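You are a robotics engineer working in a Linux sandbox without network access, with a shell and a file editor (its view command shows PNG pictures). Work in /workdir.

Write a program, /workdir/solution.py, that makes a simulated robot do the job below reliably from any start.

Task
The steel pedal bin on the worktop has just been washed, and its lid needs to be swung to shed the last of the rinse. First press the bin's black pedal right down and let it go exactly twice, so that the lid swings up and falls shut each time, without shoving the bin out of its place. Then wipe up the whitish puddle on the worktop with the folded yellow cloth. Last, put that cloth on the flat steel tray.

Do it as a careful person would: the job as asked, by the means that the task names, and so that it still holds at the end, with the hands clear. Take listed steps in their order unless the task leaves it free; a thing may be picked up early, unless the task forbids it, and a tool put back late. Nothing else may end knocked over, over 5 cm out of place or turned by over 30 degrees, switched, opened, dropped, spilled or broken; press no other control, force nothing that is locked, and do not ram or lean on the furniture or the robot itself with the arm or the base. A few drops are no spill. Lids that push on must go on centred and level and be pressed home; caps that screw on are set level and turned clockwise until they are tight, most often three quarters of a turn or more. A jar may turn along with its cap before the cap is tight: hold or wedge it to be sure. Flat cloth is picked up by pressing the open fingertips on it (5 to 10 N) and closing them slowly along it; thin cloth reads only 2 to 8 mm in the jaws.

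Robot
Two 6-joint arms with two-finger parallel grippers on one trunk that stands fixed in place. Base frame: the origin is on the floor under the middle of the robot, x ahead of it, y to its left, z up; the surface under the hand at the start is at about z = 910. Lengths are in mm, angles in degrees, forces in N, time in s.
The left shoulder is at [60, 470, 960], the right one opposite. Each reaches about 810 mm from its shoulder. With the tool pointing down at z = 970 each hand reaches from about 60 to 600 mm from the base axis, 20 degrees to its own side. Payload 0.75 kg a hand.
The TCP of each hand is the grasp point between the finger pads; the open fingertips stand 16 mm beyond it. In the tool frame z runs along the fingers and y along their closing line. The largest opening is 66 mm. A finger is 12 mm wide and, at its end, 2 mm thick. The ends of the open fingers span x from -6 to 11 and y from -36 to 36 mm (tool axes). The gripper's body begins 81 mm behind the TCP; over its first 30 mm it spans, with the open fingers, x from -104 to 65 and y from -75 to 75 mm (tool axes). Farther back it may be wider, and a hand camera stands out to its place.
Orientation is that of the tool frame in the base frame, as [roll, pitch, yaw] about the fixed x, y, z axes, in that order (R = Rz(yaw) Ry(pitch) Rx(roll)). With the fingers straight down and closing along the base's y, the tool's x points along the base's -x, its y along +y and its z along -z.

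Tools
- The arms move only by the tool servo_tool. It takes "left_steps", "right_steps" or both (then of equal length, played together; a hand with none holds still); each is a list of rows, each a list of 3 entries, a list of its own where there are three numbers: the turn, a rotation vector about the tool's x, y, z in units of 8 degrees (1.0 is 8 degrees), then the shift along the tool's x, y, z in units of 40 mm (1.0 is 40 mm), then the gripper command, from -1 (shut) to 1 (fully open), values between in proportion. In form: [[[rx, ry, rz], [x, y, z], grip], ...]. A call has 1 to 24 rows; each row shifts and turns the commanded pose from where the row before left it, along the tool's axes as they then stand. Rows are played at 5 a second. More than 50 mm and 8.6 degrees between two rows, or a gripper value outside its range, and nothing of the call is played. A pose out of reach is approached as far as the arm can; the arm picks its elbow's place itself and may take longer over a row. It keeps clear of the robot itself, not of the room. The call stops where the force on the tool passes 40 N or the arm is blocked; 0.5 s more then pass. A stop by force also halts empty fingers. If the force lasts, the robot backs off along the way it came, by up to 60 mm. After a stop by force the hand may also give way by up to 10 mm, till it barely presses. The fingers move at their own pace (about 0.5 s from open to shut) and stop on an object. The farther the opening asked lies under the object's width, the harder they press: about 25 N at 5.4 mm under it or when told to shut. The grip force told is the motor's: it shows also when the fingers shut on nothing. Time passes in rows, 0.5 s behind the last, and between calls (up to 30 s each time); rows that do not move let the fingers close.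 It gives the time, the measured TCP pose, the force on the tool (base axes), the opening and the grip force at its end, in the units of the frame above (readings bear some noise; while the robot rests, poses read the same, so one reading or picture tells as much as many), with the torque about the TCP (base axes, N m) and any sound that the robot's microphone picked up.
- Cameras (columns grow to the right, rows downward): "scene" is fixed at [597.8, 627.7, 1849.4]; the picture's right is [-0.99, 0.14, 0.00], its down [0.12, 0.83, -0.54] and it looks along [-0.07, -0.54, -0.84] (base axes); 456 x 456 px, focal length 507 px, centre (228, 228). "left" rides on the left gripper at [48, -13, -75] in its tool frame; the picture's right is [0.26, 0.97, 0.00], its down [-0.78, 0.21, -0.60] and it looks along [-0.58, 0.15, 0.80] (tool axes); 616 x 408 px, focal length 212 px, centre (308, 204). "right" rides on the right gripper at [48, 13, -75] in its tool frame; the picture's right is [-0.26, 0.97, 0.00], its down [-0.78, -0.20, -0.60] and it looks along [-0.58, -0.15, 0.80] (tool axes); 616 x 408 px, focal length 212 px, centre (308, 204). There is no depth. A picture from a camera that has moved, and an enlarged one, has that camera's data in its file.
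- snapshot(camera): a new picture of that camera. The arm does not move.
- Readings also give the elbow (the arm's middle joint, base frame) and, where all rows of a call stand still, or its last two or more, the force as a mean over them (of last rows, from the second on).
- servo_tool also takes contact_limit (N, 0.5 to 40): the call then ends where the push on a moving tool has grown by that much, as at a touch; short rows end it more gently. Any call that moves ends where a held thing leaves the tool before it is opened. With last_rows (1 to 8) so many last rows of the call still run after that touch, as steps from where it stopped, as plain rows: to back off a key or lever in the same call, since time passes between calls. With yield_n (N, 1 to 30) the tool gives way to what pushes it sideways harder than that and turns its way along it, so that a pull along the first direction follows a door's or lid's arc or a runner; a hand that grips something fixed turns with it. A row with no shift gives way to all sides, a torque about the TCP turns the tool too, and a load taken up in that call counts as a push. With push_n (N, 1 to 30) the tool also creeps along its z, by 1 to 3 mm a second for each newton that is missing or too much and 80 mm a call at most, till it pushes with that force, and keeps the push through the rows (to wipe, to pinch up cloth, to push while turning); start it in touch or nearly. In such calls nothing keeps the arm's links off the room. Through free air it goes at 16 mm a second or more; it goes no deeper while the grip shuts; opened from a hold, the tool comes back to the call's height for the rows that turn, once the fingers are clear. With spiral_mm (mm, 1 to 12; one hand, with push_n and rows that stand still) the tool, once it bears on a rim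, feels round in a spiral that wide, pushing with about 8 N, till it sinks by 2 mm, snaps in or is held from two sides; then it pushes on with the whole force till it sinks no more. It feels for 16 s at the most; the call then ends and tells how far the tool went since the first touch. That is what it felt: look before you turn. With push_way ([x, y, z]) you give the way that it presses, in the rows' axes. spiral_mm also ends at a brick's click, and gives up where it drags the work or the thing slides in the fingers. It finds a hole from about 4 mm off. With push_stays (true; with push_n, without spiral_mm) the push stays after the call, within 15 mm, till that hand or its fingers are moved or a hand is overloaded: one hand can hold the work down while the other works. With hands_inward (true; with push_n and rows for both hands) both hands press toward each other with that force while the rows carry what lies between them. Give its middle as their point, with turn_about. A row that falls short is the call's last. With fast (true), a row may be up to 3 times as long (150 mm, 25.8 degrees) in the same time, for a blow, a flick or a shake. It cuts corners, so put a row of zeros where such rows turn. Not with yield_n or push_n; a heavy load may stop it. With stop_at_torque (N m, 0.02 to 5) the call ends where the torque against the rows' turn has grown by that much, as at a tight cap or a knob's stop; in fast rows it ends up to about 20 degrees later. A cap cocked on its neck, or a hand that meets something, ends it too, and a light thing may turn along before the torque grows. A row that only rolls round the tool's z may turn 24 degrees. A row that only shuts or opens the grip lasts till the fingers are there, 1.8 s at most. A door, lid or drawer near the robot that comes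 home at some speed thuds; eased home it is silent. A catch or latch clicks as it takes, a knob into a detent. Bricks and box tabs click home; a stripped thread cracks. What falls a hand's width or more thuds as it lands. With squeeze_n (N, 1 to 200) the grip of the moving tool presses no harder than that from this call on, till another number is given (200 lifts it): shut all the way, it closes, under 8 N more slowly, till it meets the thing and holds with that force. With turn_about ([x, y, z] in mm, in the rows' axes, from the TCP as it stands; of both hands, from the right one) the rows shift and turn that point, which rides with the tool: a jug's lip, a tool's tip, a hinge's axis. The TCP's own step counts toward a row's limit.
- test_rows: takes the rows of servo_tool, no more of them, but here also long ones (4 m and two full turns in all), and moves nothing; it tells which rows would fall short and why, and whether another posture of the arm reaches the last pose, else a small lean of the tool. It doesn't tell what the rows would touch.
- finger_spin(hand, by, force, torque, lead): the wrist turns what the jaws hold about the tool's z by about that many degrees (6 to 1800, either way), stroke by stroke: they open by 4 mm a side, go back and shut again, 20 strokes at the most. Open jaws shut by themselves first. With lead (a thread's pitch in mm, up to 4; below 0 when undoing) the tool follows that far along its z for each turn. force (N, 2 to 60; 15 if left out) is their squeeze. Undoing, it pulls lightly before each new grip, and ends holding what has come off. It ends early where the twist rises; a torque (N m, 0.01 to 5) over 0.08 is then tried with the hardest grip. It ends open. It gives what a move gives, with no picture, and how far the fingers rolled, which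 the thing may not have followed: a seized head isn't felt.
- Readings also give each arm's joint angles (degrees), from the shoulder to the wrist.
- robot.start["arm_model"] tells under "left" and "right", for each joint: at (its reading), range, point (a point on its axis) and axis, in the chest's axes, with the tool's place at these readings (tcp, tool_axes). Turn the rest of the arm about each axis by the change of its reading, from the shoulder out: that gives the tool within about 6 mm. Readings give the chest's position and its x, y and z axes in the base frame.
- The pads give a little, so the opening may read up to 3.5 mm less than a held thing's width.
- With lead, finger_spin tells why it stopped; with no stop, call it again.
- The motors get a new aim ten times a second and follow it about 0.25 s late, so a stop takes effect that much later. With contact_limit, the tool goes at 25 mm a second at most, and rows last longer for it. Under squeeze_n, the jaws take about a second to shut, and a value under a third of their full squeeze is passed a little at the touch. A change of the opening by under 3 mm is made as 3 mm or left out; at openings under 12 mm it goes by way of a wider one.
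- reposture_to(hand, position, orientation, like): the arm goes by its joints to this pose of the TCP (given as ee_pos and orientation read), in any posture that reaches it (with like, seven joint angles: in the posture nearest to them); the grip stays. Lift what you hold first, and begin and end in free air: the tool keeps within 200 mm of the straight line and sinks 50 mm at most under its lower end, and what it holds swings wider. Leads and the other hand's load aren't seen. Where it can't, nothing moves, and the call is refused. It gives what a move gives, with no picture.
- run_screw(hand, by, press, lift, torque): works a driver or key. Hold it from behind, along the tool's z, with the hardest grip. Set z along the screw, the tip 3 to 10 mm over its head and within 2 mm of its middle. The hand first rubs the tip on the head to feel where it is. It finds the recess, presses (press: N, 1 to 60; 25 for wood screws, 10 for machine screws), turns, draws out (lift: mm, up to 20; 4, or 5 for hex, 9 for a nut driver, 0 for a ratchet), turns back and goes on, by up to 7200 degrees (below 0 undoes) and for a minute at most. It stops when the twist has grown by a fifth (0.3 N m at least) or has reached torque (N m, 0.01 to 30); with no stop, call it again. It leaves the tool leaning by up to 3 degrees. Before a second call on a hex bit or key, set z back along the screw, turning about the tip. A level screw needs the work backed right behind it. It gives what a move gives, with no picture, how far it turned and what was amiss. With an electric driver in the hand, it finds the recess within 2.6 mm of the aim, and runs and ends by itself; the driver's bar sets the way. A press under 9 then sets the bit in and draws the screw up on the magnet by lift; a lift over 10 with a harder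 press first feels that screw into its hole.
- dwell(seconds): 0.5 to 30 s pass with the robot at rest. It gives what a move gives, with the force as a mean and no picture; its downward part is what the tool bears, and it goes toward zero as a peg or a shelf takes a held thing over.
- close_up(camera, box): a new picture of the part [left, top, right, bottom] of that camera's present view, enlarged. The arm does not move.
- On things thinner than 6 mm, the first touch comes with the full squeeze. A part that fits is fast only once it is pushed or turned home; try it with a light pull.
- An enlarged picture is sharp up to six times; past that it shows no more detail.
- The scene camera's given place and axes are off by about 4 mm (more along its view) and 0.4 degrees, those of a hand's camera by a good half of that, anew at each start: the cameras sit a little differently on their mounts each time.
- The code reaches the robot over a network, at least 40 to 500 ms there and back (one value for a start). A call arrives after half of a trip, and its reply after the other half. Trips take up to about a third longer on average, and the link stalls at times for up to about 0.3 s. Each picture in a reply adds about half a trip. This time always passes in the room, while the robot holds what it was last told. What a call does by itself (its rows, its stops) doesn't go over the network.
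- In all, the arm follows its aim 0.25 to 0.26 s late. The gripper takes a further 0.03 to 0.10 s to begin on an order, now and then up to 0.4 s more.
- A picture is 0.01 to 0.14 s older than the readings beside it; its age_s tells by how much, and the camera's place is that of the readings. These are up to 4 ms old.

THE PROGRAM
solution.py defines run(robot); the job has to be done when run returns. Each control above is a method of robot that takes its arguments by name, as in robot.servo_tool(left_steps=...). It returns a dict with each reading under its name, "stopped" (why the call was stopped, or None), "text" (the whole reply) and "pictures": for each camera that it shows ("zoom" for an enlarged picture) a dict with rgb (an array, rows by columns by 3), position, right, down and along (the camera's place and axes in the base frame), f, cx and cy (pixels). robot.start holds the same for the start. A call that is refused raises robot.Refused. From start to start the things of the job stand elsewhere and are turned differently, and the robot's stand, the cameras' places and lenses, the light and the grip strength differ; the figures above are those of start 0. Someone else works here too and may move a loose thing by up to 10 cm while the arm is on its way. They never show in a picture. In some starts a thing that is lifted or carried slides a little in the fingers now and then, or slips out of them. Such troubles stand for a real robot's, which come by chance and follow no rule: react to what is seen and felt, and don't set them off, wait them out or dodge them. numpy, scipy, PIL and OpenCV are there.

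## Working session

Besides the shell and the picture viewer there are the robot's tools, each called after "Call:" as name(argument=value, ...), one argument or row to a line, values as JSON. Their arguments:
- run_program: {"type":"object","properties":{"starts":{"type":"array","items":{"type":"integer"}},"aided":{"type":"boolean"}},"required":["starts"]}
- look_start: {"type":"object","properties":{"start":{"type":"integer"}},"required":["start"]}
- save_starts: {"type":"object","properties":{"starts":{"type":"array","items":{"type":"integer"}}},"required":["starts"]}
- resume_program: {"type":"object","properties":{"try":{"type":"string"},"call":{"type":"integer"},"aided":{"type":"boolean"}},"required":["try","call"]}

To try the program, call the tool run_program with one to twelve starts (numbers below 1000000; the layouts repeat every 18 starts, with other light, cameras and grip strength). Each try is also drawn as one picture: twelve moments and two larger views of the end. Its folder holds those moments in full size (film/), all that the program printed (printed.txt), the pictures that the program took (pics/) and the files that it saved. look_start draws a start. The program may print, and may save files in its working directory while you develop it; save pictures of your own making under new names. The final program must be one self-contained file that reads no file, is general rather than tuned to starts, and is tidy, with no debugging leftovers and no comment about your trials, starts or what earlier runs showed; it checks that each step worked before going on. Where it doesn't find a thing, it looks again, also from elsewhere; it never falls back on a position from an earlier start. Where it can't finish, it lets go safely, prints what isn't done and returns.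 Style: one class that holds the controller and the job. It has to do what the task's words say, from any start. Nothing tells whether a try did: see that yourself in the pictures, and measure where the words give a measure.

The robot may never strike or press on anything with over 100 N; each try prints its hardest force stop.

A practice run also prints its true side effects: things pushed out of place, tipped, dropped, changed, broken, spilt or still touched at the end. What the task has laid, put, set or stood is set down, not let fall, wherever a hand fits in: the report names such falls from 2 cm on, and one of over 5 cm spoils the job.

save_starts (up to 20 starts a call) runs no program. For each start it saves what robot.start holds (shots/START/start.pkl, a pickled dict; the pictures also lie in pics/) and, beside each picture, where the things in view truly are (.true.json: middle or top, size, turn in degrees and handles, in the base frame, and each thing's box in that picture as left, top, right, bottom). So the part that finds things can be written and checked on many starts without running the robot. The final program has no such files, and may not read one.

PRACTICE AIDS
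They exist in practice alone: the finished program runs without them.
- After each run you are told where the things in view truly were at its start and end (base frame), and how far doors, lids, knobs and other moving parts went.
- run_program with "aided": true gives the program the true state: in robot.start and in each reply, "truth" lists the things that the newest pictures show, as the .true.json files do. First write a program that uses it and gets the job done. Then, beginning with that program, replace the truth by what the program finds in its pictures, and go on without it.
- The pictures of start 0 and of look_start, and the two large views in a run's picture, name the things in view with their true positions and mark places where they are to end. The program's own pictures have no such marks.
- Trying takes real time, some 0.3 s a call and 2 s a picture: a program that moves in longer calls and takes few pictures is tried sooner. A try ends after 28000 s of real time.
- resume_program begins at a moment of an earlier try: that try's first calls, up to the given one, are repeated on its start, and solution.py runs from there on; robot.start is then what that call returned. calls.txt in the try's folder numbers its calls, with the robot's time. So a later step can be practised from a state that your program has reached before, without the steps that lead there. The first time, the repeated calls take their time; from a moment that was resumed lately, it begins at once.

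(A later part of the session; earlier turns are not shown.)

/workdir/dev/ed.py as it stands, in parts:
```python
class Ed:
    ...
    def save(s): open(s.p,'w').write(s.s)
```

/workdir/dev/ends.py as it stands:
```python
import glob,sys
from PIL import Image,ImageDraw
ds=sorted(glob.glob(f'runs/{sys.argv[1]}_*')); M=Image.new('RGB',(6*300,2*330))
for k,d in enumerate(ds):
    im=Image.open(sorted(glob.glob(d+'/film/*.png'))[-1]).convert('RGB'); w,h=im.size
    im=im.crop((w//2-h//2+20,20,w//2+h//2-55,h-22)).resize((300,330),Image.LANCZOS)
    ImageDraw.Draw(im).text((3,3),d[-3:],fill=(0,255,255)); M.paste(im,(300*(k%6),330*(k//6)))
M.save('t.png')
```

Call:
run_program(
  starts=[180,181,182,183,184,185,186,187,188,189,190,191],
)

```text
start 180: the program ran to its end; ended at 152 s after 124 calls; force stops 0; side effects: none; picture: runs/042_start180/film.png
truly, at the start (base frame, mm): pedal middle [550.0, -150.0, 949.0], turned to -0.0 degrees (shut 0.0, open 6.0); folded cleaning cloth middle [476.0, 197.0, 920.0], turned -95.0 degrees; steel serving tray middle [747.0, 191.0, 919.0], turned -169.0 degrees; microwave door middle [528.0, -913.0, 1064.0], turned to 0.0 degrees (shut 0.0, open 100.0); cutlery drawer middle [553.0, -776.0, 757.0], slid to 0.0 (shut 0.0, open 360.0)
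truly, at the end (base frame, mm): pedal middle [550.0, -150.0, 949.0], turned to -0.0 degrees (shut 0.0, open 6.0); folded cleaning cloth middle [746.0, 191.0, 924.0], turned -87.0 degrees; steel serving tray middle [747.0, 191.0, 919.0], turned -169.0 degrees; pedal bin lid middle [699.0, -150.0, 1273.0], turned to -0.0 degrees (shut 0.0, open 94.0); rubbing alcohol bottle cap middle [851.0, 460.0, 1103.0], turned -95.0 degrees; rubbing alcohol bottle middle [851.0, 460.0, 1009.0], turned -95.0 degrees; pedal bin middle [700.0, -150.0, 1082.0], turned -90.0 degrees
truly, parts that move: pedal turns from 0 (shut) to 6 (open) degrees: -0 at the start, -0 to 6.5 on the way, -0 at the end; microwave door turns from 0 (shut) to 100 (open) degrees: 0 at the start, 0 to 0 on the way, 0 at the end; cutlery drawer slides from 0 (shut) to 360 (open) mm: 0 at the start, 0 to 0 on the way, 0 at the end; pedal bin lid turns from 0 (shut) to 94 (open) degrees: -0 at the start, -0 to 43.4 on the way, -0 at the end
Done: the lid swung twice, the puddle is wiped up and the cloth lies on the tray.

start 181: the program ran to its end; ended at 198 s after 142 calls; force stops 0; side effects: none; picture: runs/042_start181/film.png
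truly, at the start (base frame, mm): pedal middle [550.0, -150.0, 949.0], turned to -0.0 degrees (shut 0.0, open 6.0); folded cleaning cloth middle [403.0, 472.0, 920.0], turned 57.0 degrees; steel serving tray middle [725.0, 248.0, 919.0], turned 175.0 degrees; towel drawer middle [453.0, 400.0, 757.0], slid to 0.0 (shut 0.0, open 360.0)
truly, at the end (base frame, mm): pedal middle [550.0, -150.0, 949.0], turned to -0.0 degrees (shut 0.0, open 6.0); folded cleaning cloth middle [721.0, 245.0, 924.0], turned 84.0 degrees; steel serving tray middle [725.0, 248.0, 919.0], turned 175.0 degrees; rubbing alcohol bottle cap middle [760.0, 582.0, 1103.0], turned -95.0 degrees; pedal bin lid middle [699.0, -150.0, 1273.0], turned to -0.0 degrees (shut 0.0, open 94.0); rubbing alcohol bottle middle [760.0, 582.0, 1009.0], turned -95.0 degrees; pedal bin middle [700.0, -150.0, 1082.0], turned -90.0 degrees; towel drawer middle [453.0, 400.0, 757.0], slid to 0.0 (shut 0.0, open 360.0)
truly, parts that move: pedal turns from 0 (shut) to 6 (open) degrees: -0 at the start, -0 to 6.5 on the way, -0 at the end; towel drawer slides from 0 (shut) to 360 (open) mm: 0 at the start, 0 to 0 on the way, 0 at the end; pedal bin lid turns from 0 (shut) to 94 (open) degrees: -0 at the start, -0 to 41.4 on the way, -0 at the end
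Done: the lid swung twice, the puddle is wiped up and the cloth lies on the tray.

start 182: the program ran to its end; ended at 191 s after 139 calls; force stops 0; side effects: none; picture: runs/042_start182/film.png
truly, at the start (base frame, mm): pedal middle [550.0, -200.0, 949.0], turned to -0.0 degrees (shut 0.0, open 6.0); folded cleaning cloth middle [476.0, 196.0, 920.0], turned -168.0 degrees; steel serving tray middle [760.0, 236.0, 919.0], turned 90.0 degrees; microwave door middle [527.0, -964.0, 1064.0], turned to 0.0 degrees (shut 0.0, open 100.0); cutlery drawer middle [553.0, -826.0, 757.0], slid to 0.0 (shut 0.0, open 360.0)
truly, at the end (base frame, mm): pedal middle [550.0, -200.0, 949.0], turned to -0.0 degrees (shut 0.0, open 6.0); folded cleaning cloth middle [763.0, 232.0, 924.0], turned -179.0 degrees; steel serving tray middle [760.0, 236.0, 919.0], turned 90.0 degrees; pedal bin lid middle [699.0, -200.0, 1273.0], turned to -0.0 degrees (shut 0.0, open 94.0); rubbing alcohol bottle cap middle [942.0, 410.0, 1103.0], turned -95.0 degrees; pedal bin middle [700.0, -200.0, 1082.0], turned -90.0 degrees; rubbing alcohol bottle middle [942.0, 410.0, 1009.0], turned -95.0 degrees
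truly, parts that move: pedal turns from 0 (shut) to 6 (open) degrees: -0 at the start, -0 to 6.5 on the way, -0 at the end; microwave door turns from 0 (shut) to 100 (open) degrees: 0 at the start, 0 to 0 on the way, 0 at the end; cutlery drawer slides from 0 (shut) to 360 (open) mm: 0 at the start, 0 to 0 on the way, 0 at the end; pedal bin lid turns from 0 (shut) to 94 (open) degrees: -0 at the start, -0 to 44.6 on the way, -0 at the end
Done: the lid swung twice, the puddle is wiped up and the cloth lies on the tray.

start 183: the program ran to its end; ended at 168 s after 126 calls; force stops 0; side effects: none; picture: runs/042_start183/film.png
truly, at the start (base frame, mm): pedal middle [550.0, -150.0, 949.0], turned to -0.0 degrees (shut 0.0, open 6.0); folded cleaning cloth middle [349.0, 312.0, 920.0], turned -45.0 degrees; steel serving tray middle [694.0, 225.0, 919.0], turned 77.0 degrees; microwave door middle [527.0, -914.0, 1064.0], turned to 0.0 degrees (shut 0.0, open 100.0); cutlery drawer middle [553.0, -776.0, 757.0], slid to 0.0 (shut 0.0, open 360.0)
truly, at the end (base frame, mm): pedal middle [550.0, -150.0, 949.0], turned to -0.0 degrees (shut 0.0, open 6.0); folded cleaning cloth middle [697.0, 216.0, 924.0], turned -14.0 degrees; steel serving tray middle [694.0, 225.0, 919.0], turned 77.0 degrees; rubbing alcohol bottle cap middle [760.0, 491.0, 1103.0], turned -95.0 degrees; pedal bin lid middle [699.0, -150.0, 1273.0], turned to -0.0 degrees (shut 0.0, open 94.0); rubbing alcohol bottle middle [760.0, 491.0, 1009.0], turned -95.0 degrees; pedal bin middle [700.0, -150.0, 1082.0], turned -90.0 degrees
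truly, parts that move: pedal turns from 0 (shut) to 6 (open) degrees: -0 at the start, -0 to 6.5 on the way, -0 at the end; microwave door turns from 0 (shut) to 100 (open) degrees: 0 at the start, 0 to 0 on the way, 0 at the end; cutlery drawer slides from 0 (shut) to 360 (open) mm: 0 at the start, 0 to 0 on the way, 0 at the end; towel drawer slides from 0 (shut) to 360 (open) mm: 0 at the start, 0 to 0 on the way, 0 at the end; pedal bin lid turns from 0 (shut) to 94 (open) degrees: -0 at the start, -0 to 37.4 on the way, -0 at the end; gadget drawer slides from 0 (shut) to 360 (open) mm: 0 at the start, 0 to 0 on the way, 0 at the end
Done: the lid swung twice, the puddle is wiped up and the cloth lies on the tray.

start 184: the program ran to its end; ended at 210 s after 127 calls; force stops 0; side effects: none; picture: runs/042_start184/film.png
truly, at the start (base frame, mm): pedal middle [550.0, -150.0, 949.0], turned to -0.0 degrees (shut 0.0, open 6.0); folded cleaning cloth middle [455.0, 241.0, 920.0], turned -2.0 degrees; steel serving tray middle [756.0, 249.0, 919.0], turned -78.0 degrees; microwave door middle [527.0, -914.0, 1064.0], turned to 0.0 degrees (shut 0.0, open 100.0); cutlery drawer middle [553.0, -776.0, 757.0], slid to 0.0 (shut 0.0, open 360.0)
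truly, at the end (base frame, mm): pedal middle [550.0, -150.0, 949.0], turned to -0.0 degrees (shut 0.0, open 6.0); folded cleaning cloth middle [746.0, 257.0, 924.0], turned 11.0 degrees; steel serving tray middle [756.0, 249.0, 919.0], turned -78.0 degrees; pedal bin lid middle [699.0, -150.0, 1273.0], turned to -0.0 degrees (shut 0.0, open 94.0); rubbing alcohol bottle cap middle [885.0, 460.0, 1103.0], turned -95.0 degrees; rubbing alcohol bottle middle [885.0, 460.0, 1009.0], turned -95.0 degrees; pedal bin middle [700.0, -150.0, 1082.0], turned -90.0 degrees
truly, parts that move: pedal turns from 0 (shut) to 6 (open) degrees: -0 at the start, -0 to 6.5 on the way, -0 at the end; microwave door turns from 0 (shut) to 100 (open) degrees: 0 at the start, 0 to 0 on the way, 0 at the end; cutlery drawer slides from 0 (shut) to 360 (open) mm: 0 at the start, 0 to 0 on the way, 0 at the end; pedal bin lid turns from 0 (shut) to 94 (open) degrees: -0 at the start, -0 to 48.3 on the way, -0 at the end
Done: the lid swung twice, the puddle is wiped up and the cloth lies on the tray.

start 185: the program ran to its end; ended at 274 s after 151 calls; force stops 0; side effects: none; picture: runs/042_start185/film.png
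truly, at the start (base frame, mm): pedal middle [550.0, -200.0, 949.0], turned to -0.0 degrees (shut 0.0, open 6.0); folded cleaning cloth middle [403.0, 357.0, 920.0], turned 145.0 degrees; steel serving tray middle [769.0, 223.0, 919.0], turned -84.0 degrees; microwave door middle [527.0, -964.0, 1064.0], turned to 0.0 degrees (shut 0.0, open 100.0); cutlery drawer middle [553.0, -826.0, 757.0], slid to 0.0 (shut 0.0, open 360.0)
truly, at the end (base frame, mm): pedal middle [550.0, -200.0, 949.0], turned to -0.0 degrees (shut 0.0, open 6.0); folded cleaning cloth middle [767.0, 226.0, 924.0], turned -174.0 degrees; steel serving tray middle [769.0, 223.0, 919.0], turned -84.0 degrees; rubbing alcohol bottle cap middle [760.0, 471.0, 1103.0], turned -95.0 degrees; rubbing alcohol bottle middle [760.0, 471.0, 1009.0], turned -95.0 degrees; pedal bin lid middle [699.0, -200.0, 1273.0], turned to -0.0 degrees (shut 0.0, open 94.0); pedal bin middle [700.0, -200.0, 1082.0], turned -90.0 degrees
truly, parts that move: pedal turns from 0 (shut) to 6 (open) degrees: -0 at the start, -0 to 6.5 on the way, -0 at the end; microwave door turns from 0 (shut) to 100 (open) degrees: 0 at the start, 0 to 0 on the way, 0 at the end; cutlery drawer slides from 0 (shut) to 360 (open) mm: 0 at the start, 0 to 0 on the way, 0 at the end; towel drawer slides from 0 (shut) to 360 (open) mm: 0 at the start, 0 to 0 on the way, 0 at the end; pedal bin lid turns from 0 (shut) to 94 (open) degrees: -0 at the start, -0 to 50.6 on the way, -0 at the end; gadget drawer slides from 0 (shut) to 360 (open) mm: 0 at the start, 0 to 0 on the way, 0 at the end
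Done: the lid swung twice, the puddle is wiped up and the cloth lies on the tray.

start 186: the program ran to its end; ended at 174 s after 137 calls; force stops 0; side effects: none; picture: runs/042_start186/film.png
truly, at the start (base frame, mm): pedal middle [600.0, -300.0, 949.0], turned to -0.0 degrees (shut 0.0, open 6.0); folded cleaning cloth middle [391.0, 216.0, 920.0], turned 24.0 degrees; steel serving tray middle [726.0, 161.0, 919.0], turned -24.0 degrees; microwave door middle [577.0, -1064.0, 1064.0], turned to 0.0 degrees (shut 0.0, open 100.0); towel drawer middle [503.0, 250.0, 757.0], slid to 0.0 (shut 0.0, open 360.0)
truly, at the end (base frame, mm): pedal middle [600.0, -300.0, 949.0], turned to -0.0 degrees (shut 0.0, open 6.0); folded cleaning cloth middle [720.0, 153.0, 924.0], turned -25.0 degrees; steel serving tray middle [726.0, 161.0, 919.0], turned -24.0 degrees; rubbing alcohol bottle cap middle [810.0, 472.0, 1103.0], turned -95.0 degrees; rubbing alcohol bottle middle [810.0, 472.0, 1009.0], turned -95.0 degrees; pedal bin lid middle [749.0, -300.0, 1273.0], turned to -0.0 degrees (shut 0.0, open 94.0)
truly, parts that move: pedal turns from 0 (shut) to 6 (open) degrees: -0 at the start, -0 to 6.5 on the way, -0 at the end; microwave door turns from 0 (shut) to 100 (open) degrees: 0 at the start, 0 to 0 on the way, 0 at the end; towel drawer slides from 0 (shut) to 360 (open) mm: 0 at the start, 0 to 0 on the way, 0 at the end; pedal bin lid turns from 0 (shut) to 94 (open) degrees: -0 at the start, -0 to 46.5 on the way, -0 at the end
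Done: the lid swung twice, the puddle is wiped up and the cloth lies on the tray.

start 187: the program ran to its end; ended at 161 s after 125 calls; force stops 0; side effects: none; picture: runs/042_start187/film.png
truly, at the start (base frame, mm): pedal middle [550.0, -150.0, 949.0], turned to -0.0 degrees (shut 0.0, open 6.0); folded cleaning cloth middle [394.0, 301.0, 920.0], turned -86.0 degrees; steel serving tray middle [711.0, 205.0, 919.0], turned -5.0 degrees; microwave door middle [527.0, -914.0, 1064.0], turned to 0.0 degrees (shut 0.0, open 100.0); cutlery drawer middle [553.0, -776.0, 757.0], slid to 0.0 (shut 0.0, open 360.0)
truly, at the end (base frame, mm): pedal middle [550.0, -150.0, 949.0], turned to -0.0 degrees (shut 0.0, open 6.0); folded cleaning cloth middle [715.0, 195.0, 924.0], turned -98.0 degrees; steel serving tray middle [711.0, 205.0, 919.0], turned -5.0 degrees; rubbing alcohol bottle cap middle [814.0, 460.0, 1103.0], turned -95.0 degrees; pedal bin lid middle [699.0, -150.0, 1273.0], turned to -0.0 degrees (shut 0.0, open 94.0); rubbing alcohol bottle middle [814.0, 460.0, 1009.0], turned -95.0 degrees; pedal bin middle [700.0, -150.0, 1082.0], turned -90.0 degrees
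truly, parts that move: pedal turns from 0 (shut) to 6 (open) degrees: -0 at the start, -0 to 6.5 on the way, -0 at the end; microwave door turns from 0 (shut) to 100 (open) degrees: 0 at the start, 0 to 0 on the way, 0 at the end; cutlery drawer slides from 0 (shut) to 360 (open) mm: 0 at the start, 0 to 0 on the way, 0 at the end; pedal bin lid turns from 0 (shut) to 94 (open) degrees: -0 at the start, -0 to 42 on the way, -0 at the end
Done: the lid swung twice, the puddle is wiped up and the cloth lies on the tray.

start 188: the program ran to its end; ended at 179 s after 126 calls; force stops 0; side effects: none; picture: runs/042_start188/film.png
truly, at the start (base frame, mm): pedal middle [550.0, -150.0, 949.0], turned to -0.0 degrees (shut 0.0, open 6.0); folded cleaning cloth middle [404.0, 372.0, 920.0], turned 171.0 degrees; steel serving tray middle [773.0, 237.0, 919.0], turned 61.0 degrees; microwave door middle [527.0, -914.0, 1064.0], turned to 0.0 degrees (shut 0.0, open 100.0); cutlery drawer middle [553.0, -776.0, 757.0], slid to 0.0 (shut 0.0, open 360.0)
truly, at the end (base frame, mm): pedal middle [550.0, -150.0, 949.0], turned to -0.0 degrees (shut 0.0, open 6.0); folded cleaning cloth middle [767.0, 226.0, 924.0], turned 152.0 degrees; steel serving tray middle [773.0, 237.0, 919.0], turned 61.0 degrees; rubbing alcohol bottle cap middle [828.0, 460.0, 1103.0], turned -95.0 degrees; pedal bin lid middle [699.0, -150.0, 1273.0], turned to -0.0 degrees (shut 0.0, open 94.0); rubbing alcohol bottle middle [828.0, 460.0, 1009.0], turned -95.0 degrees; pedal bin middle [700.0, -150.0, 1082.0], turned -90.0 degrees
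truly, parts that move: pedal turns from 0 (shut) to 6 (open) degrees: -0 at the start, -0 to 6.5 on the way, -0 at the end; microwave door turns from 0 (shut) to 100 (open) degrees: 0 at the start, 0 to 0 on the way, 0 at the end; cutlery drawer slides from 0 (shut) to 360 (open) mm: 0 at the start, 0 to 0 on the way, 0 at the end; pedal bin lid turns from 0 (shut) to 94 (open) degrees: -0 at the start, -0 to 46.3 on the way, -0 at the end
Done: the lid swung twice, the puddle is wiped up and the cloth lies on the tray.

start 189: the program ran to its end; ended at 242 s after 148 calls; force stops 0; side effects: none; picture: runs/042_start189/film.png
truly, at the start (base frame, mm): pedal middle [550.0, -200.0, 949.0], turned to -0.0 degrees (shut 0.0, open 6.0); folded cleaning cloth middle [399.0, 177.0, 920.0], turned 157.0 degrees; steel serving tray middle [777.0, 233.0, 919.0], turned -155.0 degrees; microwave door middle [528.0, -963.0, 1064.0], turned to 0.0 degrees (shut 0.0, open 100.0); cutlery drawer middle [553.0, -826.0, 757.0], slid to 0.0 (shut 0.0, open 360.0); towel drawer middle [453.0, 350.0, 757.0], slid to 0.0 (shut 0.0, open 360.0)
truly, at the end (base frame, mm): pedal middle [550.0, -200.0, 949.0], turned to -0.0 degrees (shut 0.0, open 6.0); folded cleaning cloth middle [768.0, 226.0, 930.0], turned -173.0 degrees; steel serving tray middle [777.0, 233.0, 919.0], turned -155.0 degrees; rubbing alcohol bottle cap middle [760.0, 477.0, 1103.0], turned -95.0 degrees; rubbing alcohol bottle middle [760.0, 477.0, 1009.0], turned -95.0 degrees; pedal bin lid middle [699.0, -200.0, 1273.0], turned to -0.0 degrees (shut 0.0, open 94.0); pedal bin middle [700.0, -200.0, 1082.0], turned -90.0 degrees; towel drawer middle [453.0, 350.0,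 757.0], slid to 0.0 (shut 0.0, open 360.0)
truly, parts that move: pedal turns from 0 (shut) to 6 (open) degrees: -0 at the start, -0 to 6.5 on the way, -0 at the end; microwave door turns from 0 (shut) to 100 (open) degrees: 0 at the start, 0 to 0 on the way, 0 at the end; cutlery drawer slides from 0 (shut) to 360 (open) mm: 0 at the start, 0 to 0 on the way, 0 at the end; towel drawer slides from 0 (shut) to 360 (open) mm: 0 at the start, 0 to 0 on the way, 0 at the end; pedal bin lid turns from 0 (shut) to 94 (open) degrees: -0 at the start, -0 to 46.3 on the way, -0 at the end; gadget drawer slides from 0 (shut) to 360 (open) mm: 0 at the start, 0 to 0 on the way, 0 at the end
Done: the lid swung twice, the puddle is wiped up and the cloth lies on the tray.

start 190: the program ran to its end; ended at 220 s after 143 calls; force stops 0; side effects: none; picture: runs/042_start190/film.png
truly, at the start (base frame, mm): pedal middle [550.0, -150.0, 949.0], turned to -0.0 degrees (shut 0.0, open 6.0); folded cleaning cloth middle [354.0, 327.0, 920.0], turned 56.0 degrees; steel serving tray middle [766.0, 241.0, 919.0], turned -5.0 degrees; microwave door middle [527.0, -914.0, 1064.0], turned to 0.0 degrees (shut 0.0, open 100.0); cutlery drawer middle [553.0, -776.0, 757.0], slid to 0.0 (shut 0.0, open 360.0)
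truly, at the end (base frame, mm): pedal middle [550.0, -151.0, 949.0], turned to -0.0 degrees (shut 0.0, open 6.0); folded cleaning cloth middle [771.0, 244.0, 924.0], turned -3.0 degrees; steel serving tray middle [766.0, 241.0, 919.0], turned -5.0 degrees; rubbing alcohol bottle cap middle [813.0, 460.0, 1103.0], turned -95.0 degrees; rubbing alcohol bottle middle [813.0, 460.0, 1009.0], turned -95.0 degrees; pedal bin lid middle [699.0, -150.0, 1273.0], turned to -0.0 degrees (shut 0.0, open 94.0); pedal bin middle [700.0, -150.0, 1082.0], turned -90.0 degrees
truly, parts that move: pedal turns from 0 (shut) to 6 (open) degrees: -0 at the start, -0 to 6.5 on the way, -0 at the end; microwave door turns from 0 (shut) to 100 (open) degrees: 0 at the start, 0 to 0 on the way, 0 at the end; cutlery drawer slides from 0 (shut) to 360 (open) mm: 0 at the start, 0 to 0 on the way, 0 at the end; towel drawer slides from 0 (shut) to 360 (open) mm: 0 at the start, 0 to 0 on the way, 0 at the end; pedal bin lid turns from 0 (shut) to 94 (open) degrees: -0 at the start, -0 to 41.3 on the way, -0 at the end
Done: the lid swung twice, the puddle is wiped up and the cloth lies on the tray.

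start 191: the program ran to its end; ended at 160 s after 126 calls; force stops 0; side effects: none; picture: runs/042_start191/film.png
truly, at the start (base frame, mm): pedal middle [550.0, -150.0, 949.0], turned to -0.0 degrees (shut 0.0, open 6.0); folded cleaning cloth middle [473.0, 288.0, 920.0], turned 123.0 degrees; steel serving tray middle [836.0, 288.0, 919.0], turned 88.0 degrees; microwave door middle [527.0, -914.0, 1064.0], turned to 0.0 degrees (shut 0.0, open 100.0); cutlery drawer middle [553.0, -776.0, 757.0], slid to 0.0 (shut 0.0, open 360.0)
truly, at the end (base frame, mm): pedal middle [550.0, -150.0, 949.0], turned to -0.0 degrees (shut 0.0, open 6.0); folded cleaning cloth middle [818.0, 291.0, 924.0], turned 90.0 degrees; steel serving tray middle [836.0, 288.0, 919.0], turned 88.0 degrees; pedal bin lid middle [699.0, -150.0, 1273.0], turned to -0.0 degrees (shut 0.0, open 94.0); rubbing alcohol bottle cap middle [933.0, 460.0, 1103.0], turned -95.0 degrees; rubbing alcohol bottle middle [933.0, 460.0, 1009.0], turned -95.0 degrees; pedal bin middle [700.0, -150.0, 1082.0], turned -90.0 degrees
truly, parts that move: pedal turns from 0 (shut) to 6 (open) degrees: -0 at the start, -0 to 6.5 on the way, -0 at the end; microwave door turns from 0 (shut) to 100 (open) degrees: 0 at the start, 0 to 0 on the way, 0 at the end; cutlery drawer slides from 0 (shut) to 360 (open) mm: 0 at the start, 0 to 0 on the way, 0 at the end; pedal bin lid turns from 0 (shut) to 94 (open) degrees: -0 at the start, -0 to 47.2 on the way, -0 at the end
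Done: the lid swung twice, the puddle is wiped up and the cloth lies on the tray.
```

```bash
cd /workdir && python dev/ends.py 042 && python - <<'EOF'
import glob
from PIL import Image
e=Image.open('t.png'); M=Image.new('RGB',(1800,660+408)); M.paste(e,(0,0))
d='runs/042_start189/pics/'
for k,n in enumerate(('left','right','zoom')):
    im=Image.open(sorted(glob.glob(d+f'*_{n}.png'))[-1]).convert('RGB'); M.paste(im,(620*k,660))
M.save('t.png')
EOF
```

```text
(no output)
```

View /workdir/t.png

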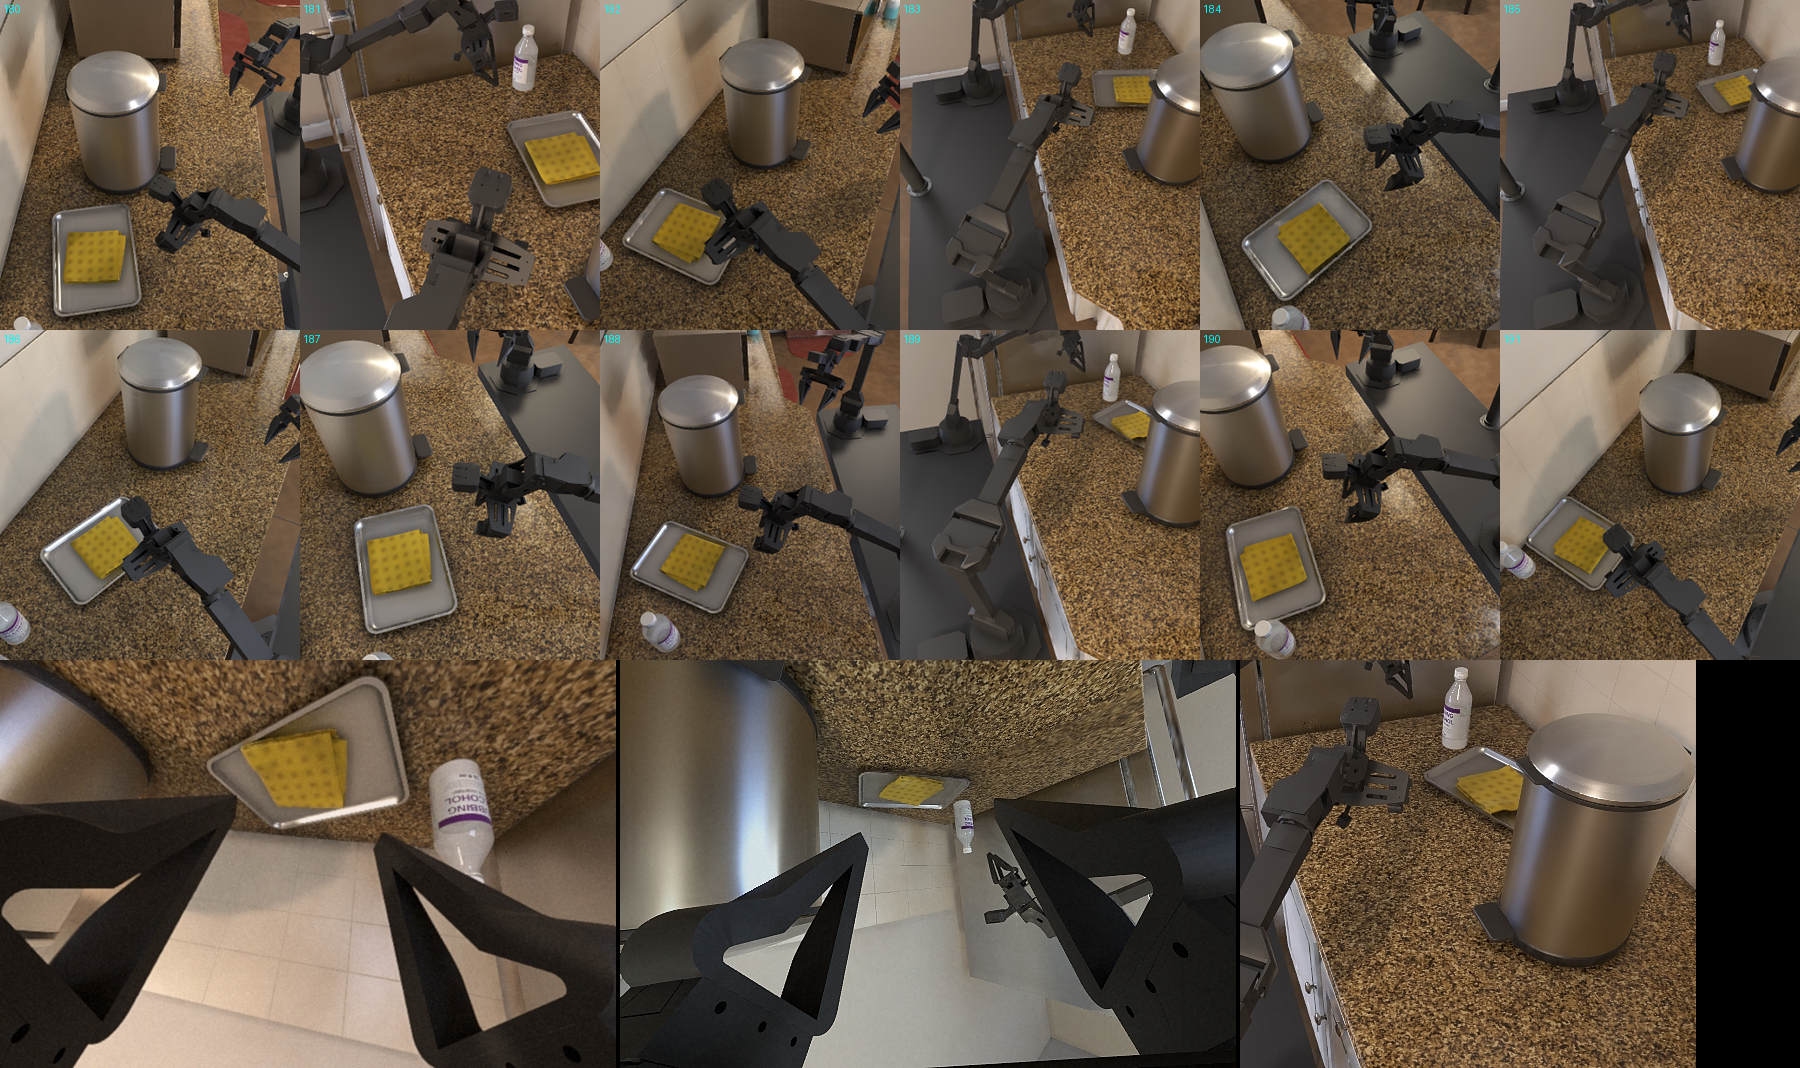

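Call:
run_program(
  starts=[192,193,194,195,196,197,198,216,234,207,214,654321],
)

```text
start 192: the program ran to its end; ended at 189 s after 123 calls; force stops 0; side effects: none; picture: runs/043_start192/film.png
truly, at the start (base frame, mm): pedal middle [550.0, -150.0, 949.0], turned to -0.0 degrees (shut 0.0, open 6.0); folded cleaning cloth middle [372.0, 419.0, 920.0], turned -109.0 degrees; steel serving tray middle [775.0, 397.0, 919.0], turned 95.0 degrees
truly, at the end (base frame, mm): pedal middle [550.0, -150.0, 949.0], turned to -0.0 degrees (shut 0.0, open 6.0); folded cleaning cloth middle [766.0, 397.0, 924.0], turned -87.0 degrees; steel serving tray middle [775.0, 397.0, 919.0], turned 95.0 degrees; rubbing alcohol bottle cap middle [760.0, 603.0, 1103.0], turned -95.0 degrees; rubbing alcohol bottle middle [760.0, 603.0, 1009.0], turned -95.0 degrees; pedal bin lid middle [699.0, -150.0, 1273.0], turned to -0.0 degrees (shut 0.0, open 94.0); pedal bin middle [700.0, -150.0, 1082.0], turned -90.0 degrees
truly, parts that move: pedal turns from 0 (shut) to 6 (open) degrees: -0 at the start, -0 to 6.5 on the way, -0 at the end; pedal bin lid turns from 0 (shut) to 94 (open) degrees: -0 at the start, -0 to 42.7 on the way, -0 at the end
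Done: the lid swung twice, the puddle is wiped up and the cloth lies on the tray.

start 193: the program ran to its end; ended at 179 s after 139 calls; force stops 0; side effects: none; picture: runs/043_start193/film.png
truly, at the start (base frame, mm): pedal middle [550.0, -100.0, 949.0], turned to -0.0 degrees (shut 0.0, open 6.0); folded cleaning cloth middle [376.0, 260.0, 920.0], turned -41.0 degrees; steel serving tray middle [777.0, 293.0, 919.0], turned 21.0 degrees; microwave door middle [527.0, -864.0, 1064.0], turned to 0.0 degrees (shut 0.0, open 100.0); cutlery drawer middle [553.0, -726.0, 757.0], slid to 0.0 (shut 0.0, open 360.0)
truly, at the end (base frame, mm): pedal middle [550.0, -100.0, 949.0], turned to -0.0 degrees (shut 0.0, open 6.0); folded cleaning cloth middle [784.0, 295.0, 924.0], turned 11.0 degrees; steel serving tray middle [777.0, 293.0, 919.0], turned 21.0 degrees; rubbing alcohol bottle cap middle [760.0, 560.0, 1103.0], turned -95.0 degrees; rubbing alcohol bottle middle [760.0, 560.0, 1009.0], turned -95.0 degrees; pedal bin lid middle [699.0, -100.0, 1273.0], turned to -0.0 degrees (shut 0.0, open 94.0); pedal bin middle [700.0, -100.0, 1082.0], turned -90.0 degrees
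truly, parts that move: pedal turns from 0 (shut) to 6 (open) degrees: -0 at the start, -0 to 6.5 on the way, -0 at the end; microwave door turns from 0 (shut) to 100 (open) degrees: 0 at the start, 0 to 0 on the way, 0 at the end; cutlery drawer slides from 0 (shut) to 360 (open) mm: 0 at the start, 0 to 0 on the way, 0 at the end; pedal bin lid turns from 0 (shut) to 94 (open) degrees: -0 at the start, -0 to 40.6 on the way, -0 at the end
Done: the lid swung twice, the puddle is wiped up and the cloth lies on the tray.

start 194: the program ran to its end; ended at 228 s after 130 calls; force stops 0; side effects: none; picture: runs/043_start194/film.png
truly, at the start (base frame, mm): pedal middle [550.0, -250.0, 949.0], turned to -0.0 degrees (shut 0.0, open 6.0); folded cleaning cloth middle [346.0, 251.0, 920.0], turned 97.0 degrees; steel serving tray middle [707.0, 206.0, 919.0], turned 122.0 degrees; microwave door middle [528.0, -1013.0, 1064.0], turned to 0.0 degrees (shut 0.0, open 100.0); cutlery drawer middle [553.0, -876.0, 757.0], slid to 0.0 (shut 0.0, open 360.0)
truly, at the end (base frame, mm): pedal middle [550.0, -250.0, 949.0], turned to -0.0 degrees (shut 0.0, open 6.0); folded cleaning cloth middle [706.0, 204.0, 924.0], turned 39.0 degrees; steel serving tray middle [707.0, 206.0, 919.0], turned 122.0 degrees; rubbing alcohol bottle cap middle [760.0, 462.0, 1103.0], turned -95.0 degrees; rubbing alcohol bottle middle [760.0, 462.0, 1009.0], turned -95.0 degrees; pedal bin lid middle [699.0, -250.0, 1273.0], turned to -0.0 degrees (shut 0.0, open 94.0); pedal bin middle [700.0, -250.0, 1082.0], turned -90.0 degrees
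truly, parts that move: pedal turns from 0 (shut) to 6 (open) degrees: -0 at the start, -0 to 6.5 on the way, -0 at the end; microwave door turns from 0 (shut) to 100 (open) degrees: 0 at the start, 0 to 0 on the way, 0 at the end; cutlery drawer slides from 0 (shut) to 360 (open) mm: 0 at the start, 0 to 0 on the way, 0 at the end; pedal bin lid turns from 0 (shut) to 94 (open) degrees: -0 at the start, -0 to 43.6 on the way, -0 at the end; towel drawer slides from 0 (shut) to 360 (open) mm: 0 at the start, 0 to 0 on the way, 0 at the end
Done: the lid swung twice, the puddle is wiped up and the cloth lies on the tray.

start 195: the program ran to its end; ended at 216 s after 141 calls; force stops 0; side effects: none; picture: runs/043_start195/film.png
truly, at the start (base frame, mm): pedal middle [550.0, -150.0, 949.0], turned to -0.0 degrees (shut 0.0, open 6.0); folded cleaning cloth middle [329.0, 342.0, 920.0], turned -105.0 degrees; steel serving tray middle [649.0, 326.0, 919.0], turned 170.0 degrees
truly, at the end (base frame, mm): pedal middle [550.0, -150.0, 949.0], turned to -0.0 degrees (shut 0.0, open 6.0); folded cleaning cloth middle [641.0, 336.0, 924.0], turned -100.0 degrees; steel serving tray middle [649.0, 326.0, 919.0], turned 170.0 degrees; rubbing alcohol bottle cap middle [760.0, 556.0, 1103.0], turned -95.0 degrees; pedal bin lid middle [699.0, -150.0, 1273.0], turned to -0.0 degrees (shut 0.0, open 94.0); rubbing alcohol bottle middle [760.0, 556.0, 1009.0], turned -95.0 degrees; pedal bin middle [700.0, -150.0, 1082.0], turned -90.0 degrees
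truly, parts that move: pedal turns from 0 (shut) to 6 (open) degrees: -0 at the start, -0 to 6.5 on the way, -0 at the end; pedal bin lid turns from 0 (shut) to 94 (open) degrees: -0 at the start, -0 to 44 on the way, -0 at the end; towel drawer slides from 0 (shut) to 360 (open) mm: 0 at the start, 0 to 0 on the way, 0 at the end
Done: the lid swung twice, the puddle is wiped up and the cloth lies on the tray.

start 196: the program ran to its end; ended at 214 s after 125 calls; force stops 0; side effects: none; picture: runs/043_start196/film.png
truly, at the start (base frame, mm): pedal middle [550.0, -150.0, 949.0], turned to -0.0 degrees (shut 0.0, open 6.0); folded cleaning cloth middle [461.0, 230.0, 920.0], turned 152.0 degrees; steel serving tray middle [792.0, 289.0, 919.0], turned -162.0 degrees; microwave door middle [528.0, -913.0, 1064.0], turned to 0.0 degrees (shut 0.0, open 100.0); cutlery drawer middle [553.0, -776.0, 757.0], slid to 0.0 (shut 0.0, open 360.0)
truly, at the end (base frame, mm): pedal middle [550.0, -150.0, 949.0], turned to -0.0 degrees (shut 0.0, open 6.0); folded cleaning cloth middle [788.0, 285.0, 924.0], turned -171.0 degrees; steel serving tray middle [792.0, 289.0, 919.0], turned -162.0 degrees; rubbing alcohol bottle cap middle [760.0, 540.0, 1103.0], turned -95.0 degrees; rubbing alcohol bottle middle [760.0, 540.0, 1009.0], turned -95.0 degrees; pedal bin lid middle [699.0, -150.0, 1273.0], turned to -0.0 degrees (shut 0.0, open 94.0); pedal bin middle [700.0, -150.0, 1082.0], turned -90.0 degrees
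truly, parts that move: pedal turns from 0 (shut) to 6 (open) degrees: -0 at the start, -0 to 6.5 on the way, -0 at the end; microwave door turns from 0 (shut) to 100 (open) degrees: 0 at the start, 0 to 0 on the way, 0 at the end; cutlery drawer slides from 0 (shut) to 360 (open) mm: 0 at the start, 0 to 0 on the way, 0 at the end; pedal bin lid turns from 0 (shut) to 94 (open) degrees: -0 at the start, -0 to 48.9 on the way, -0 at the end
Done: the lid swung twice, the puddle is wiped up and the cloth lies on the tray.

start 197: the program ran to its end; ended at 200 s after 152 calls; force stops 0; side effects: none; picture: runs/043_start197/film.png
truly, at the start (base frame, mm): pedal middle [550.0, -200.0, 949.0], turned to -0.0 degrees (shut 0.0, open 6.0); folded cleaning cloth middle [407.0, 271.0, 920.0], turned -107.0 degrees; steel serving tray middle [736.0, 291.0, 919.0], turned -92.0 degrees; microwave door middle [527.0, -964.0, 1064.0], turned to 0.0 degrees (shut 0.0, open 100.0); towel drawer middle [453.0, 350.0, 757.0], slid to 0.0 (shut 0.0, open 360.0); cutlery drawer middle [553.0, -826.0, 757.0], slid to 0.0 (shut 0.0, open 360.0)
truly, at the end (base frame, mm): pedal middle [550.0, -200.0, 949.0], turned to -0.0 degrees (shut 0.0, open 6.0); folded cleaning cloth middle [725.0, 304.0, 924.0], turned -91.0 degrees; steel serving tray middle [736.0, 291.0, 919.0], turned -92.0 degrees; rubbing alcohol bottle cap middle [760.0, 504.0, 1103.0], turned -95.0 degrees; rubbing alcohol bottle middle [760.0, 504.0, 1009.0], turned -95.0 degrees; pedal bin lid middle [699.0, -200.0, 1273.0], turned to -0.0 degrees (shut 0.0, open 94.0); pedal bin middle [700.0, -200.0, 1082.0], turned -90.0 degrees; towel drawer middle [453.0, 350.0, 757.0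], slid to 0.0 (shut 0.0, open 360.0)
truly, parts that move: pedal turns from 0 (shut) to 6 (open) degrees: -0 at the start, -0 to 6.5 on the way, -0 at the end; microwave door turns from 0 (shut) to 100 (open) degrees: 0 at the start, 0 to 0 on the way, 0 at the end; towel drawer slides from 0 (shut) to 360 (open) mm: 0 at the start, 0 to 0 on the way, 0 at the end; cutlery drawer slides from 0 (shut) to 360 (open) mm: 0 at the start, 0 to 0 on the way, 0 at the end; pedal bin lid turns from 0 (shut) to 94 (open) degrees: -0 at the start, -0 to 44.3 on the way, -0 at the end; gadget drawer slides from 0 (shut) to 360 (open) mm: 0 at the start, 0 to 0 on the way, 0 at the end
Done: the lid swung twice, the puddle is wiped up and the cloth lies on the tray.

start 198: the program ran to its end; ended at 162 s after 125 calls; force stops 0; side effects: none; picture: runs/043_start198/film.png
truly, at the start (base frame, mm): pedal middle [550.0, -150.0, 949.0], turned to -0.0 degrees (shut 0.0, open 6.0); folded cleaning cloth middle [476.0, 197.0, 920.0], turned -95.0 degrees; steel serving tray middle [747.0, 191.0, 919.0], turned -169.0 degrees; microwave door middle [527.0, -914.0, 1064.0], turned to 0.0 degrees (shut 0.0, open 100.0); cutlery drawer middle [553.0, -776.0, 757.0], slid to 0.0 (shut 0.0, open 360.0)
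truly, at the end (base frame, mm): pedal middle [550.0, -150.0, 949.0], turned to -0.0 degrees (shut 0.0, open 6.0); folded cleaning cloth middle [743.0, 195.0, 924.0], turned -88.0 degrees; steel serving tray middle [747.0, 191.0, 919.0], turned -169.0 degrees; pedal bin lid middle [699.0, -150.0, 1273.0], turned to -0.0 degrees (shut 0.0, open 94.0); rubbing alcohol bottle cap middle [851.0, 460.0, 1103.0], turned -95.0 degrees; rubbing alcohol bottle middle [851.0, 460.0, 1009.0], turned -95.0 degrees; pedal bin middle [700.0, -150.0, 1082.0], turned -90.0 degrees
truly, parts that move: pedal turns from 0 (shut) to 6 (open) degrees: -0 at the start, -0 to 6.5 on the way, -0 at the end; microwave door turns from 0 (shut) to 100 (open) degrees: 0 at the start, 0 to 0 on the way, 0 at the end; cutlery drawer slides from 0 (shut) to 360 (open) mm: 0 at the start, 0 to 0 on the way, 0 at the end; pedal bin lid turns from 0 (shut) to 94 (open) degrees: -0 at the start, -0 to 44.6 on the way, -0 at the end
Done: the lid swung twice, the puddle is wiped up and the cloth lies on the tray.

start 216: the program ran to its end; ended at 203 s after 158 calls; force stops 0; side effects: none; picture: runs/043_start216/film.png
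truly, at the start (base frame, mm): pedal middle [550.0, -150.0, 949.0], turned to -0.0 degrees (shut 0.0, open 6.0); folded cleaning cloth middle [476.0, 197.0, 920.0], turned -95.0 degrees; steel serving tray middle [747.0, 191.0, 919.0], turned -169.0 degrees; microwave door middle [527.0, -914.0, 1064.0], turned to 0.0 degrees (shut 0.0, open 100.0); cutlery drawer middle [553.0, -776.0, 757.0], slid to 0.0 (shut 0.0, open 360.0)
truly, at the end (base frame, mm): pedal middle [550.0, -150.0, 949.0], turned to -0.0 degrees (shut 0.0, open 6.0); folded cleaning cloth middle [744.0, 187.0, 924.0], turned -88.0 degrees; steel serving tray middle [747.0, 191.0, 919.0], turned -169.0 degrees; pedal bin lid middle [699.0, -150.0, 1273.0], turned to -0.0 degrees (shut 0.0, open 94.0); rubbing alcohol bottle cap middle [851.0, 460.0, 1103.0], turned -95.0 degrees; rubbing alcohol bottle middle [851.0, 460.0, 1009.0], turned -95.0 degrees; pedal bin middle [700.0, -150.0, 1082.0], turned -90.0 degrees
truly, parts that move: pedal turns from 0 (shut) to 6 (open) degrees: -0 at the start, -0 to 6.5 on the way, -0 at the end; microwave door turns from 0 (shut) to 100 (open) degrees: 0 at the start, 0 to 0 on the way, 0 at the end; cutlery drawer slides from 0 (shut) to 360 (open) mm: 0 at the start, 0 to 0 on the way, 0 at the end; towel drawer slides from 0 (shut) to 360 (open) mm: 0 at the start, 0 to 0 on the way, 0 at the end; pedal bin lid turns from 0 (shut) to 94 (open) degrees: -0 at the start, -0 to 41.2 on the way, -0 at the end
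The cloth got away from the fingers.
Done: the lid swung twice, the puddle is wiped up and the cloth lies on the tray.

start 234: the program ran to its end; ended at 201 s after 124 calls; force stops 0; side effects: none; picture: runs/043_start234/film.png
truly, at the start (base frame, mm): pedal middle [550.0, -150.0, 949.0], turned to -0.0 degrees (shut 0.0, open 6.0); folded cleaning cloth middle [476.0, 197.0, 920.0], turned -95.0 degrees; steel serving tray middle [747.0, 191.0, 919.0], turned -169.0 degrees; microwave door middle [528.0, -913.0, 1064.0], turned to 0.0 degrees (shut 0.0, open 100.0); cutlery drawer middle [553.0, -776.0, 757.0], slid to 0.0 (shut 0.0, open 360.0)
truly, at the end (base frame, mm): pedal middle [550.0, -150.0, 949.0], turned to -0.0 degrees (shut 0.0, open 6.0); folded cleaning cloth middle [754.0, 200.0, 924.0], turned -86.0 degrees; steel serving tray middle [747.0, 191.0, 919.0], turned -169.0 degrees; rubbing alcohol bottle cap middle [851.0, 460.0, 1103.0], turned -95.0 degrees; pedal bin lid middle [699.0, -150.0, 1273.0], turned to -0.0 degrees (shut 0.0, open 94.0); rubbing alcohol bottle middle [851.0, 460.0, 1009.0], turned -95.0 degrees; pedal bin middle [700.0, -150.0, 1082.0], turned -90.0 degrees
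truly, parts that move: pedal turns from 0 (shut) to 6 (open) degrees: -0 at the start, -0 to 6.5 on the way, -0 at the end; microwave door turns from 0 (shut) to 100 (open) degrees: 0 at the start, 0 to 0 on the way, 0 at the end; cutlery drawer slides from 0 (shut) to 360 (open) mm: 0 at the start, 0 to 0 on the way, 0 at the end; pedal bin lid turns from 0 (shut) to 94 (open) degrees: -0 at the start, -0 to 42 on the way, -0 at the end
Done: the lid swung twice, the puddle is wiped up and the cloth lies on the tray.

start 207: the program ran to its end; ended at 169 s after 125 calls; force stops 0; side effects: none; picture: runs/043_start207/film.png
truly, at the start (base frame, mm): pedal middle [550.0, -200.0, 949.0], turned to -0.0 degrees (shut 0.0, open 6.0); folded cleaning cloth middle [399.0, 177.0, 920.0], turned 157.0 degrees; steel serving tray middle [777.0, 233.0, 919.0], turned -155.0 degrees; microwave door middle [528.0, -963.0, 1064.0], turned to 0.0 degrees (shut 0.0, open 100.0); cutlery drawer middle [553.0, -826.0, 757.0], slid to 0.0 (shut 0.0, open 360.0); towel drawer middle [453.0, 350.0, 757.0], slid to 0.0 (shut 0.0, open 360.0)
truly, at the end (base frame, mm): pedal middle [550.0, -200.0, 949.0], turned to -0.0 degrees (shut 0.0, open 6.0); folded cleaning cloth middle [780.0, 241.0, 924.0], turned -174.0 degrees; steel serving tray middle [777.0, 233.0, 919.0], turned -155.0 degrees; rubbing alcohol bottle cap middle [760.0, 477.0, 1103.0], turned -95.0 degrees; rubbing alcohol bottle middle [760.0, 477.0, 1009.0], turned -95.0 degrees; pedal bin lid middle [699.0, -200.0, 1273.0], turned to -0.0 degrees (shut 0.0, open 94.0); pedal bin middle [700.0, -200.0, 1082.0], turned -90.0 degrees; towel drawer middle [453.0, 350.0, 757.0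], slid to 0.0 (shut 0.0, open 360.0)
truly, parts that move: pedal turns from 0 (shut) to 6 (open) degrees: -0 at the start, -0 to 6.5 on the way, -0 at the end; microwave door turns from 0 (shut) to 100 (open) degrees: 0 at the start, 0 to 0 on the way, 0 at the end; cutlery drawer slides from 0 (shut) to 360 (open) mm: 0 at the start, 0 to 0 on the way, 0 at the end; towel drawer slides from 0 (shut) to 360 (open) mm: 0 at the start, 0 to 0 on the way, 0 at the end; pedal bin lid turns from 0 (shut) to 94 (open) degrees: -0 at the start, -0 to 43.6 on the way, -0 at the end; gadget drawer slides from 0 (shut) to 360 (open) mm: 0 at the start, 0 to 0 on the way, 0 at the end
Done: the lid swung twice, the puddle is wiped up and the cloth lies on the tray.

start 214: the program ran to its end; ended at 241 s after 139 calls; force stops 0; side effects: none; picture: runs/043_start214/film.png
truly, at the start (base frame, mm): pedal middle [550.0, -150.0, 949.0], turned to -0.0 degrees (shut 0.0, open 6.0); folded cleaning cloth middle [461.0, 230.0, 920.0], turned 152.0 degrees; steel serving tray middle [792.0, 289.0, 919.0], turned -162.0 degrees; microwave door middle [528.0, -913.0, 1064.0], turned to 0.0 degrees (shut 0.0, open 100.0); cutlery drawer middle [553.0, -776.0, 757.0], slid to 0.0 (shut 0.0, open 360.0)
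truly, at the end (base frame, mm): pedal middle [550.0, -150.0, 949.0], turned to -0.0 degrees (shut 0.0, open 6.0); folded cleaning cloth middle [782.0, 280.0, 924.0], turned -172.0 degrees; steel serving tray middle [792.0, 289.0, 919.0], turned -162.0 degrees; rubbing alcohol bottle cap middle [760.0, 540.0, 1103.0], turned -95.0 degrees; rubbing alcohol bottle middle [760.0, 540.0, 1009.0], turned -95.0 degrees; pedal bin lid middle [699.0, -150.0, 1273.0], turned to -0.0 degrees (shut 0.0, open 94.0); pedal bin middle [700.0, -150.0, 1082.0], turned -90.0 degrees
truly, parts that move: pedal turns from 0 (shut) to 6 (open) degrees: -0 at the start, -0 to 6.5 on the way, -0 at the end; microwave door turns from 0 (shut) to 100 (open) degrees: 0 at the start, 0 to 0 on the way, 0 at the end; cutlery drawer slides from 0 (shut) to 360 (open) mm: 0 at the start, 0 to 0 on the way, 0 at the end; pedal bin lid turns from 0 (shut) to 94 (open) degrees: -0 at the start, -0 to 41.9 on the way, -0 at the end
Done: the lid swung twice, the puddle is wiped up and the cloth lies on the tray.

start 654321: the program ran to its end; ended at 213 s after 139 calls; force stops 0; side effects: none; picture: runs/043_start654321/film.png
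truly, at the start (base frame, mm): pedal middle [550.0, -150.0, 949.0], turned to -0.0 degrees (shut 0.0, open 6.0); folded cleaning cloth middle [349.0, 312.0, 920.0], turned -45.0 degrees; steel serving tray middle [694.0, 225.0, 919.0], turned 77.0 degrees; microwave door middle [527.0, -914.0, 1064.0], turned to 0.0 degrees (shut 0.0, open 100.0); cutlery drawer middle [553.0, -776.0, 757.0], slid to 0.0 (shut 0.0, open 360.0)
truly, at the end (base frame, mm): pedal middle [550.0, -150.0, 949.0], turned to -0.0 degrees (shut 0.0, open 6.0); folded cleaning cloth middle [705.0, 221.0, 924.0], turned -12.0 degrees; steel serving tray middle [694.0, 225.0, 919.0], turned 77.0 degrees; rubbing alcohol bottle cap middle [760.0, 491.0, 1103.0], turned -95.0 degrees; pedal bin lid middle [699.0, -150.0, 1273.0], turned to -0.0 degrees (shut 0.0, open 94.0); rubbing alcohol bottle middle [760.0, 491.0, 1009.0], turned -95.0 degrees; pedal bin middle [700.0, -150.0, 1082.0], turned -90.0 degrees
truly, parts that move: pedal turns from 0 (shut) to 6 (open) degrees: -0 at the start, -0 to 6.5 on the way, -0 at the end; microwave door turns from 0 (shut) to 100 (open) degrees: 0 at the start, 0 to 0 on the way, 0 at the end; cutlery drawer slides from 0 (shut) to 360 (open) mm: 0 at the start, 0 to 0 on the way, 0 at the end; towel drawer slides from 0 (shut) to 360 (open) mm: 0 at the start, 0 to 0 on the way, 0 at the end; pedal bin lid turns from 0 (shut) to 94 (open) degrees: -0 at the start, -0 to 44.8 on the way, -0 at the end
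Done: the lid swung twice, the puddle is wiped up and the cloth lies on the tray.
```

```bash
cd /workdir && python dev/ends.py 043 && python - <<'EOF'
import glob
from PIL import Image
e=Image.open('t.png'); M=Image.new('RGB',(1800,660+408)); M.paste(e,(0,0))
d='runs/042_start190/'
z=sorted(glob.glob(d+'pics/*_zoom.png'))
for k,f in enumerate((z[0],z[-1])): M.paste(Image.open(f).convert('RGB').resize((408,408)),(420*k,660))
M.paste(Image.open(sorted(glob.glob(d+'pics/*_right.png'))[-1]).convert('RGB'),(860,660))
M.save('t.png')
EOF
```

```text
(no output)
```

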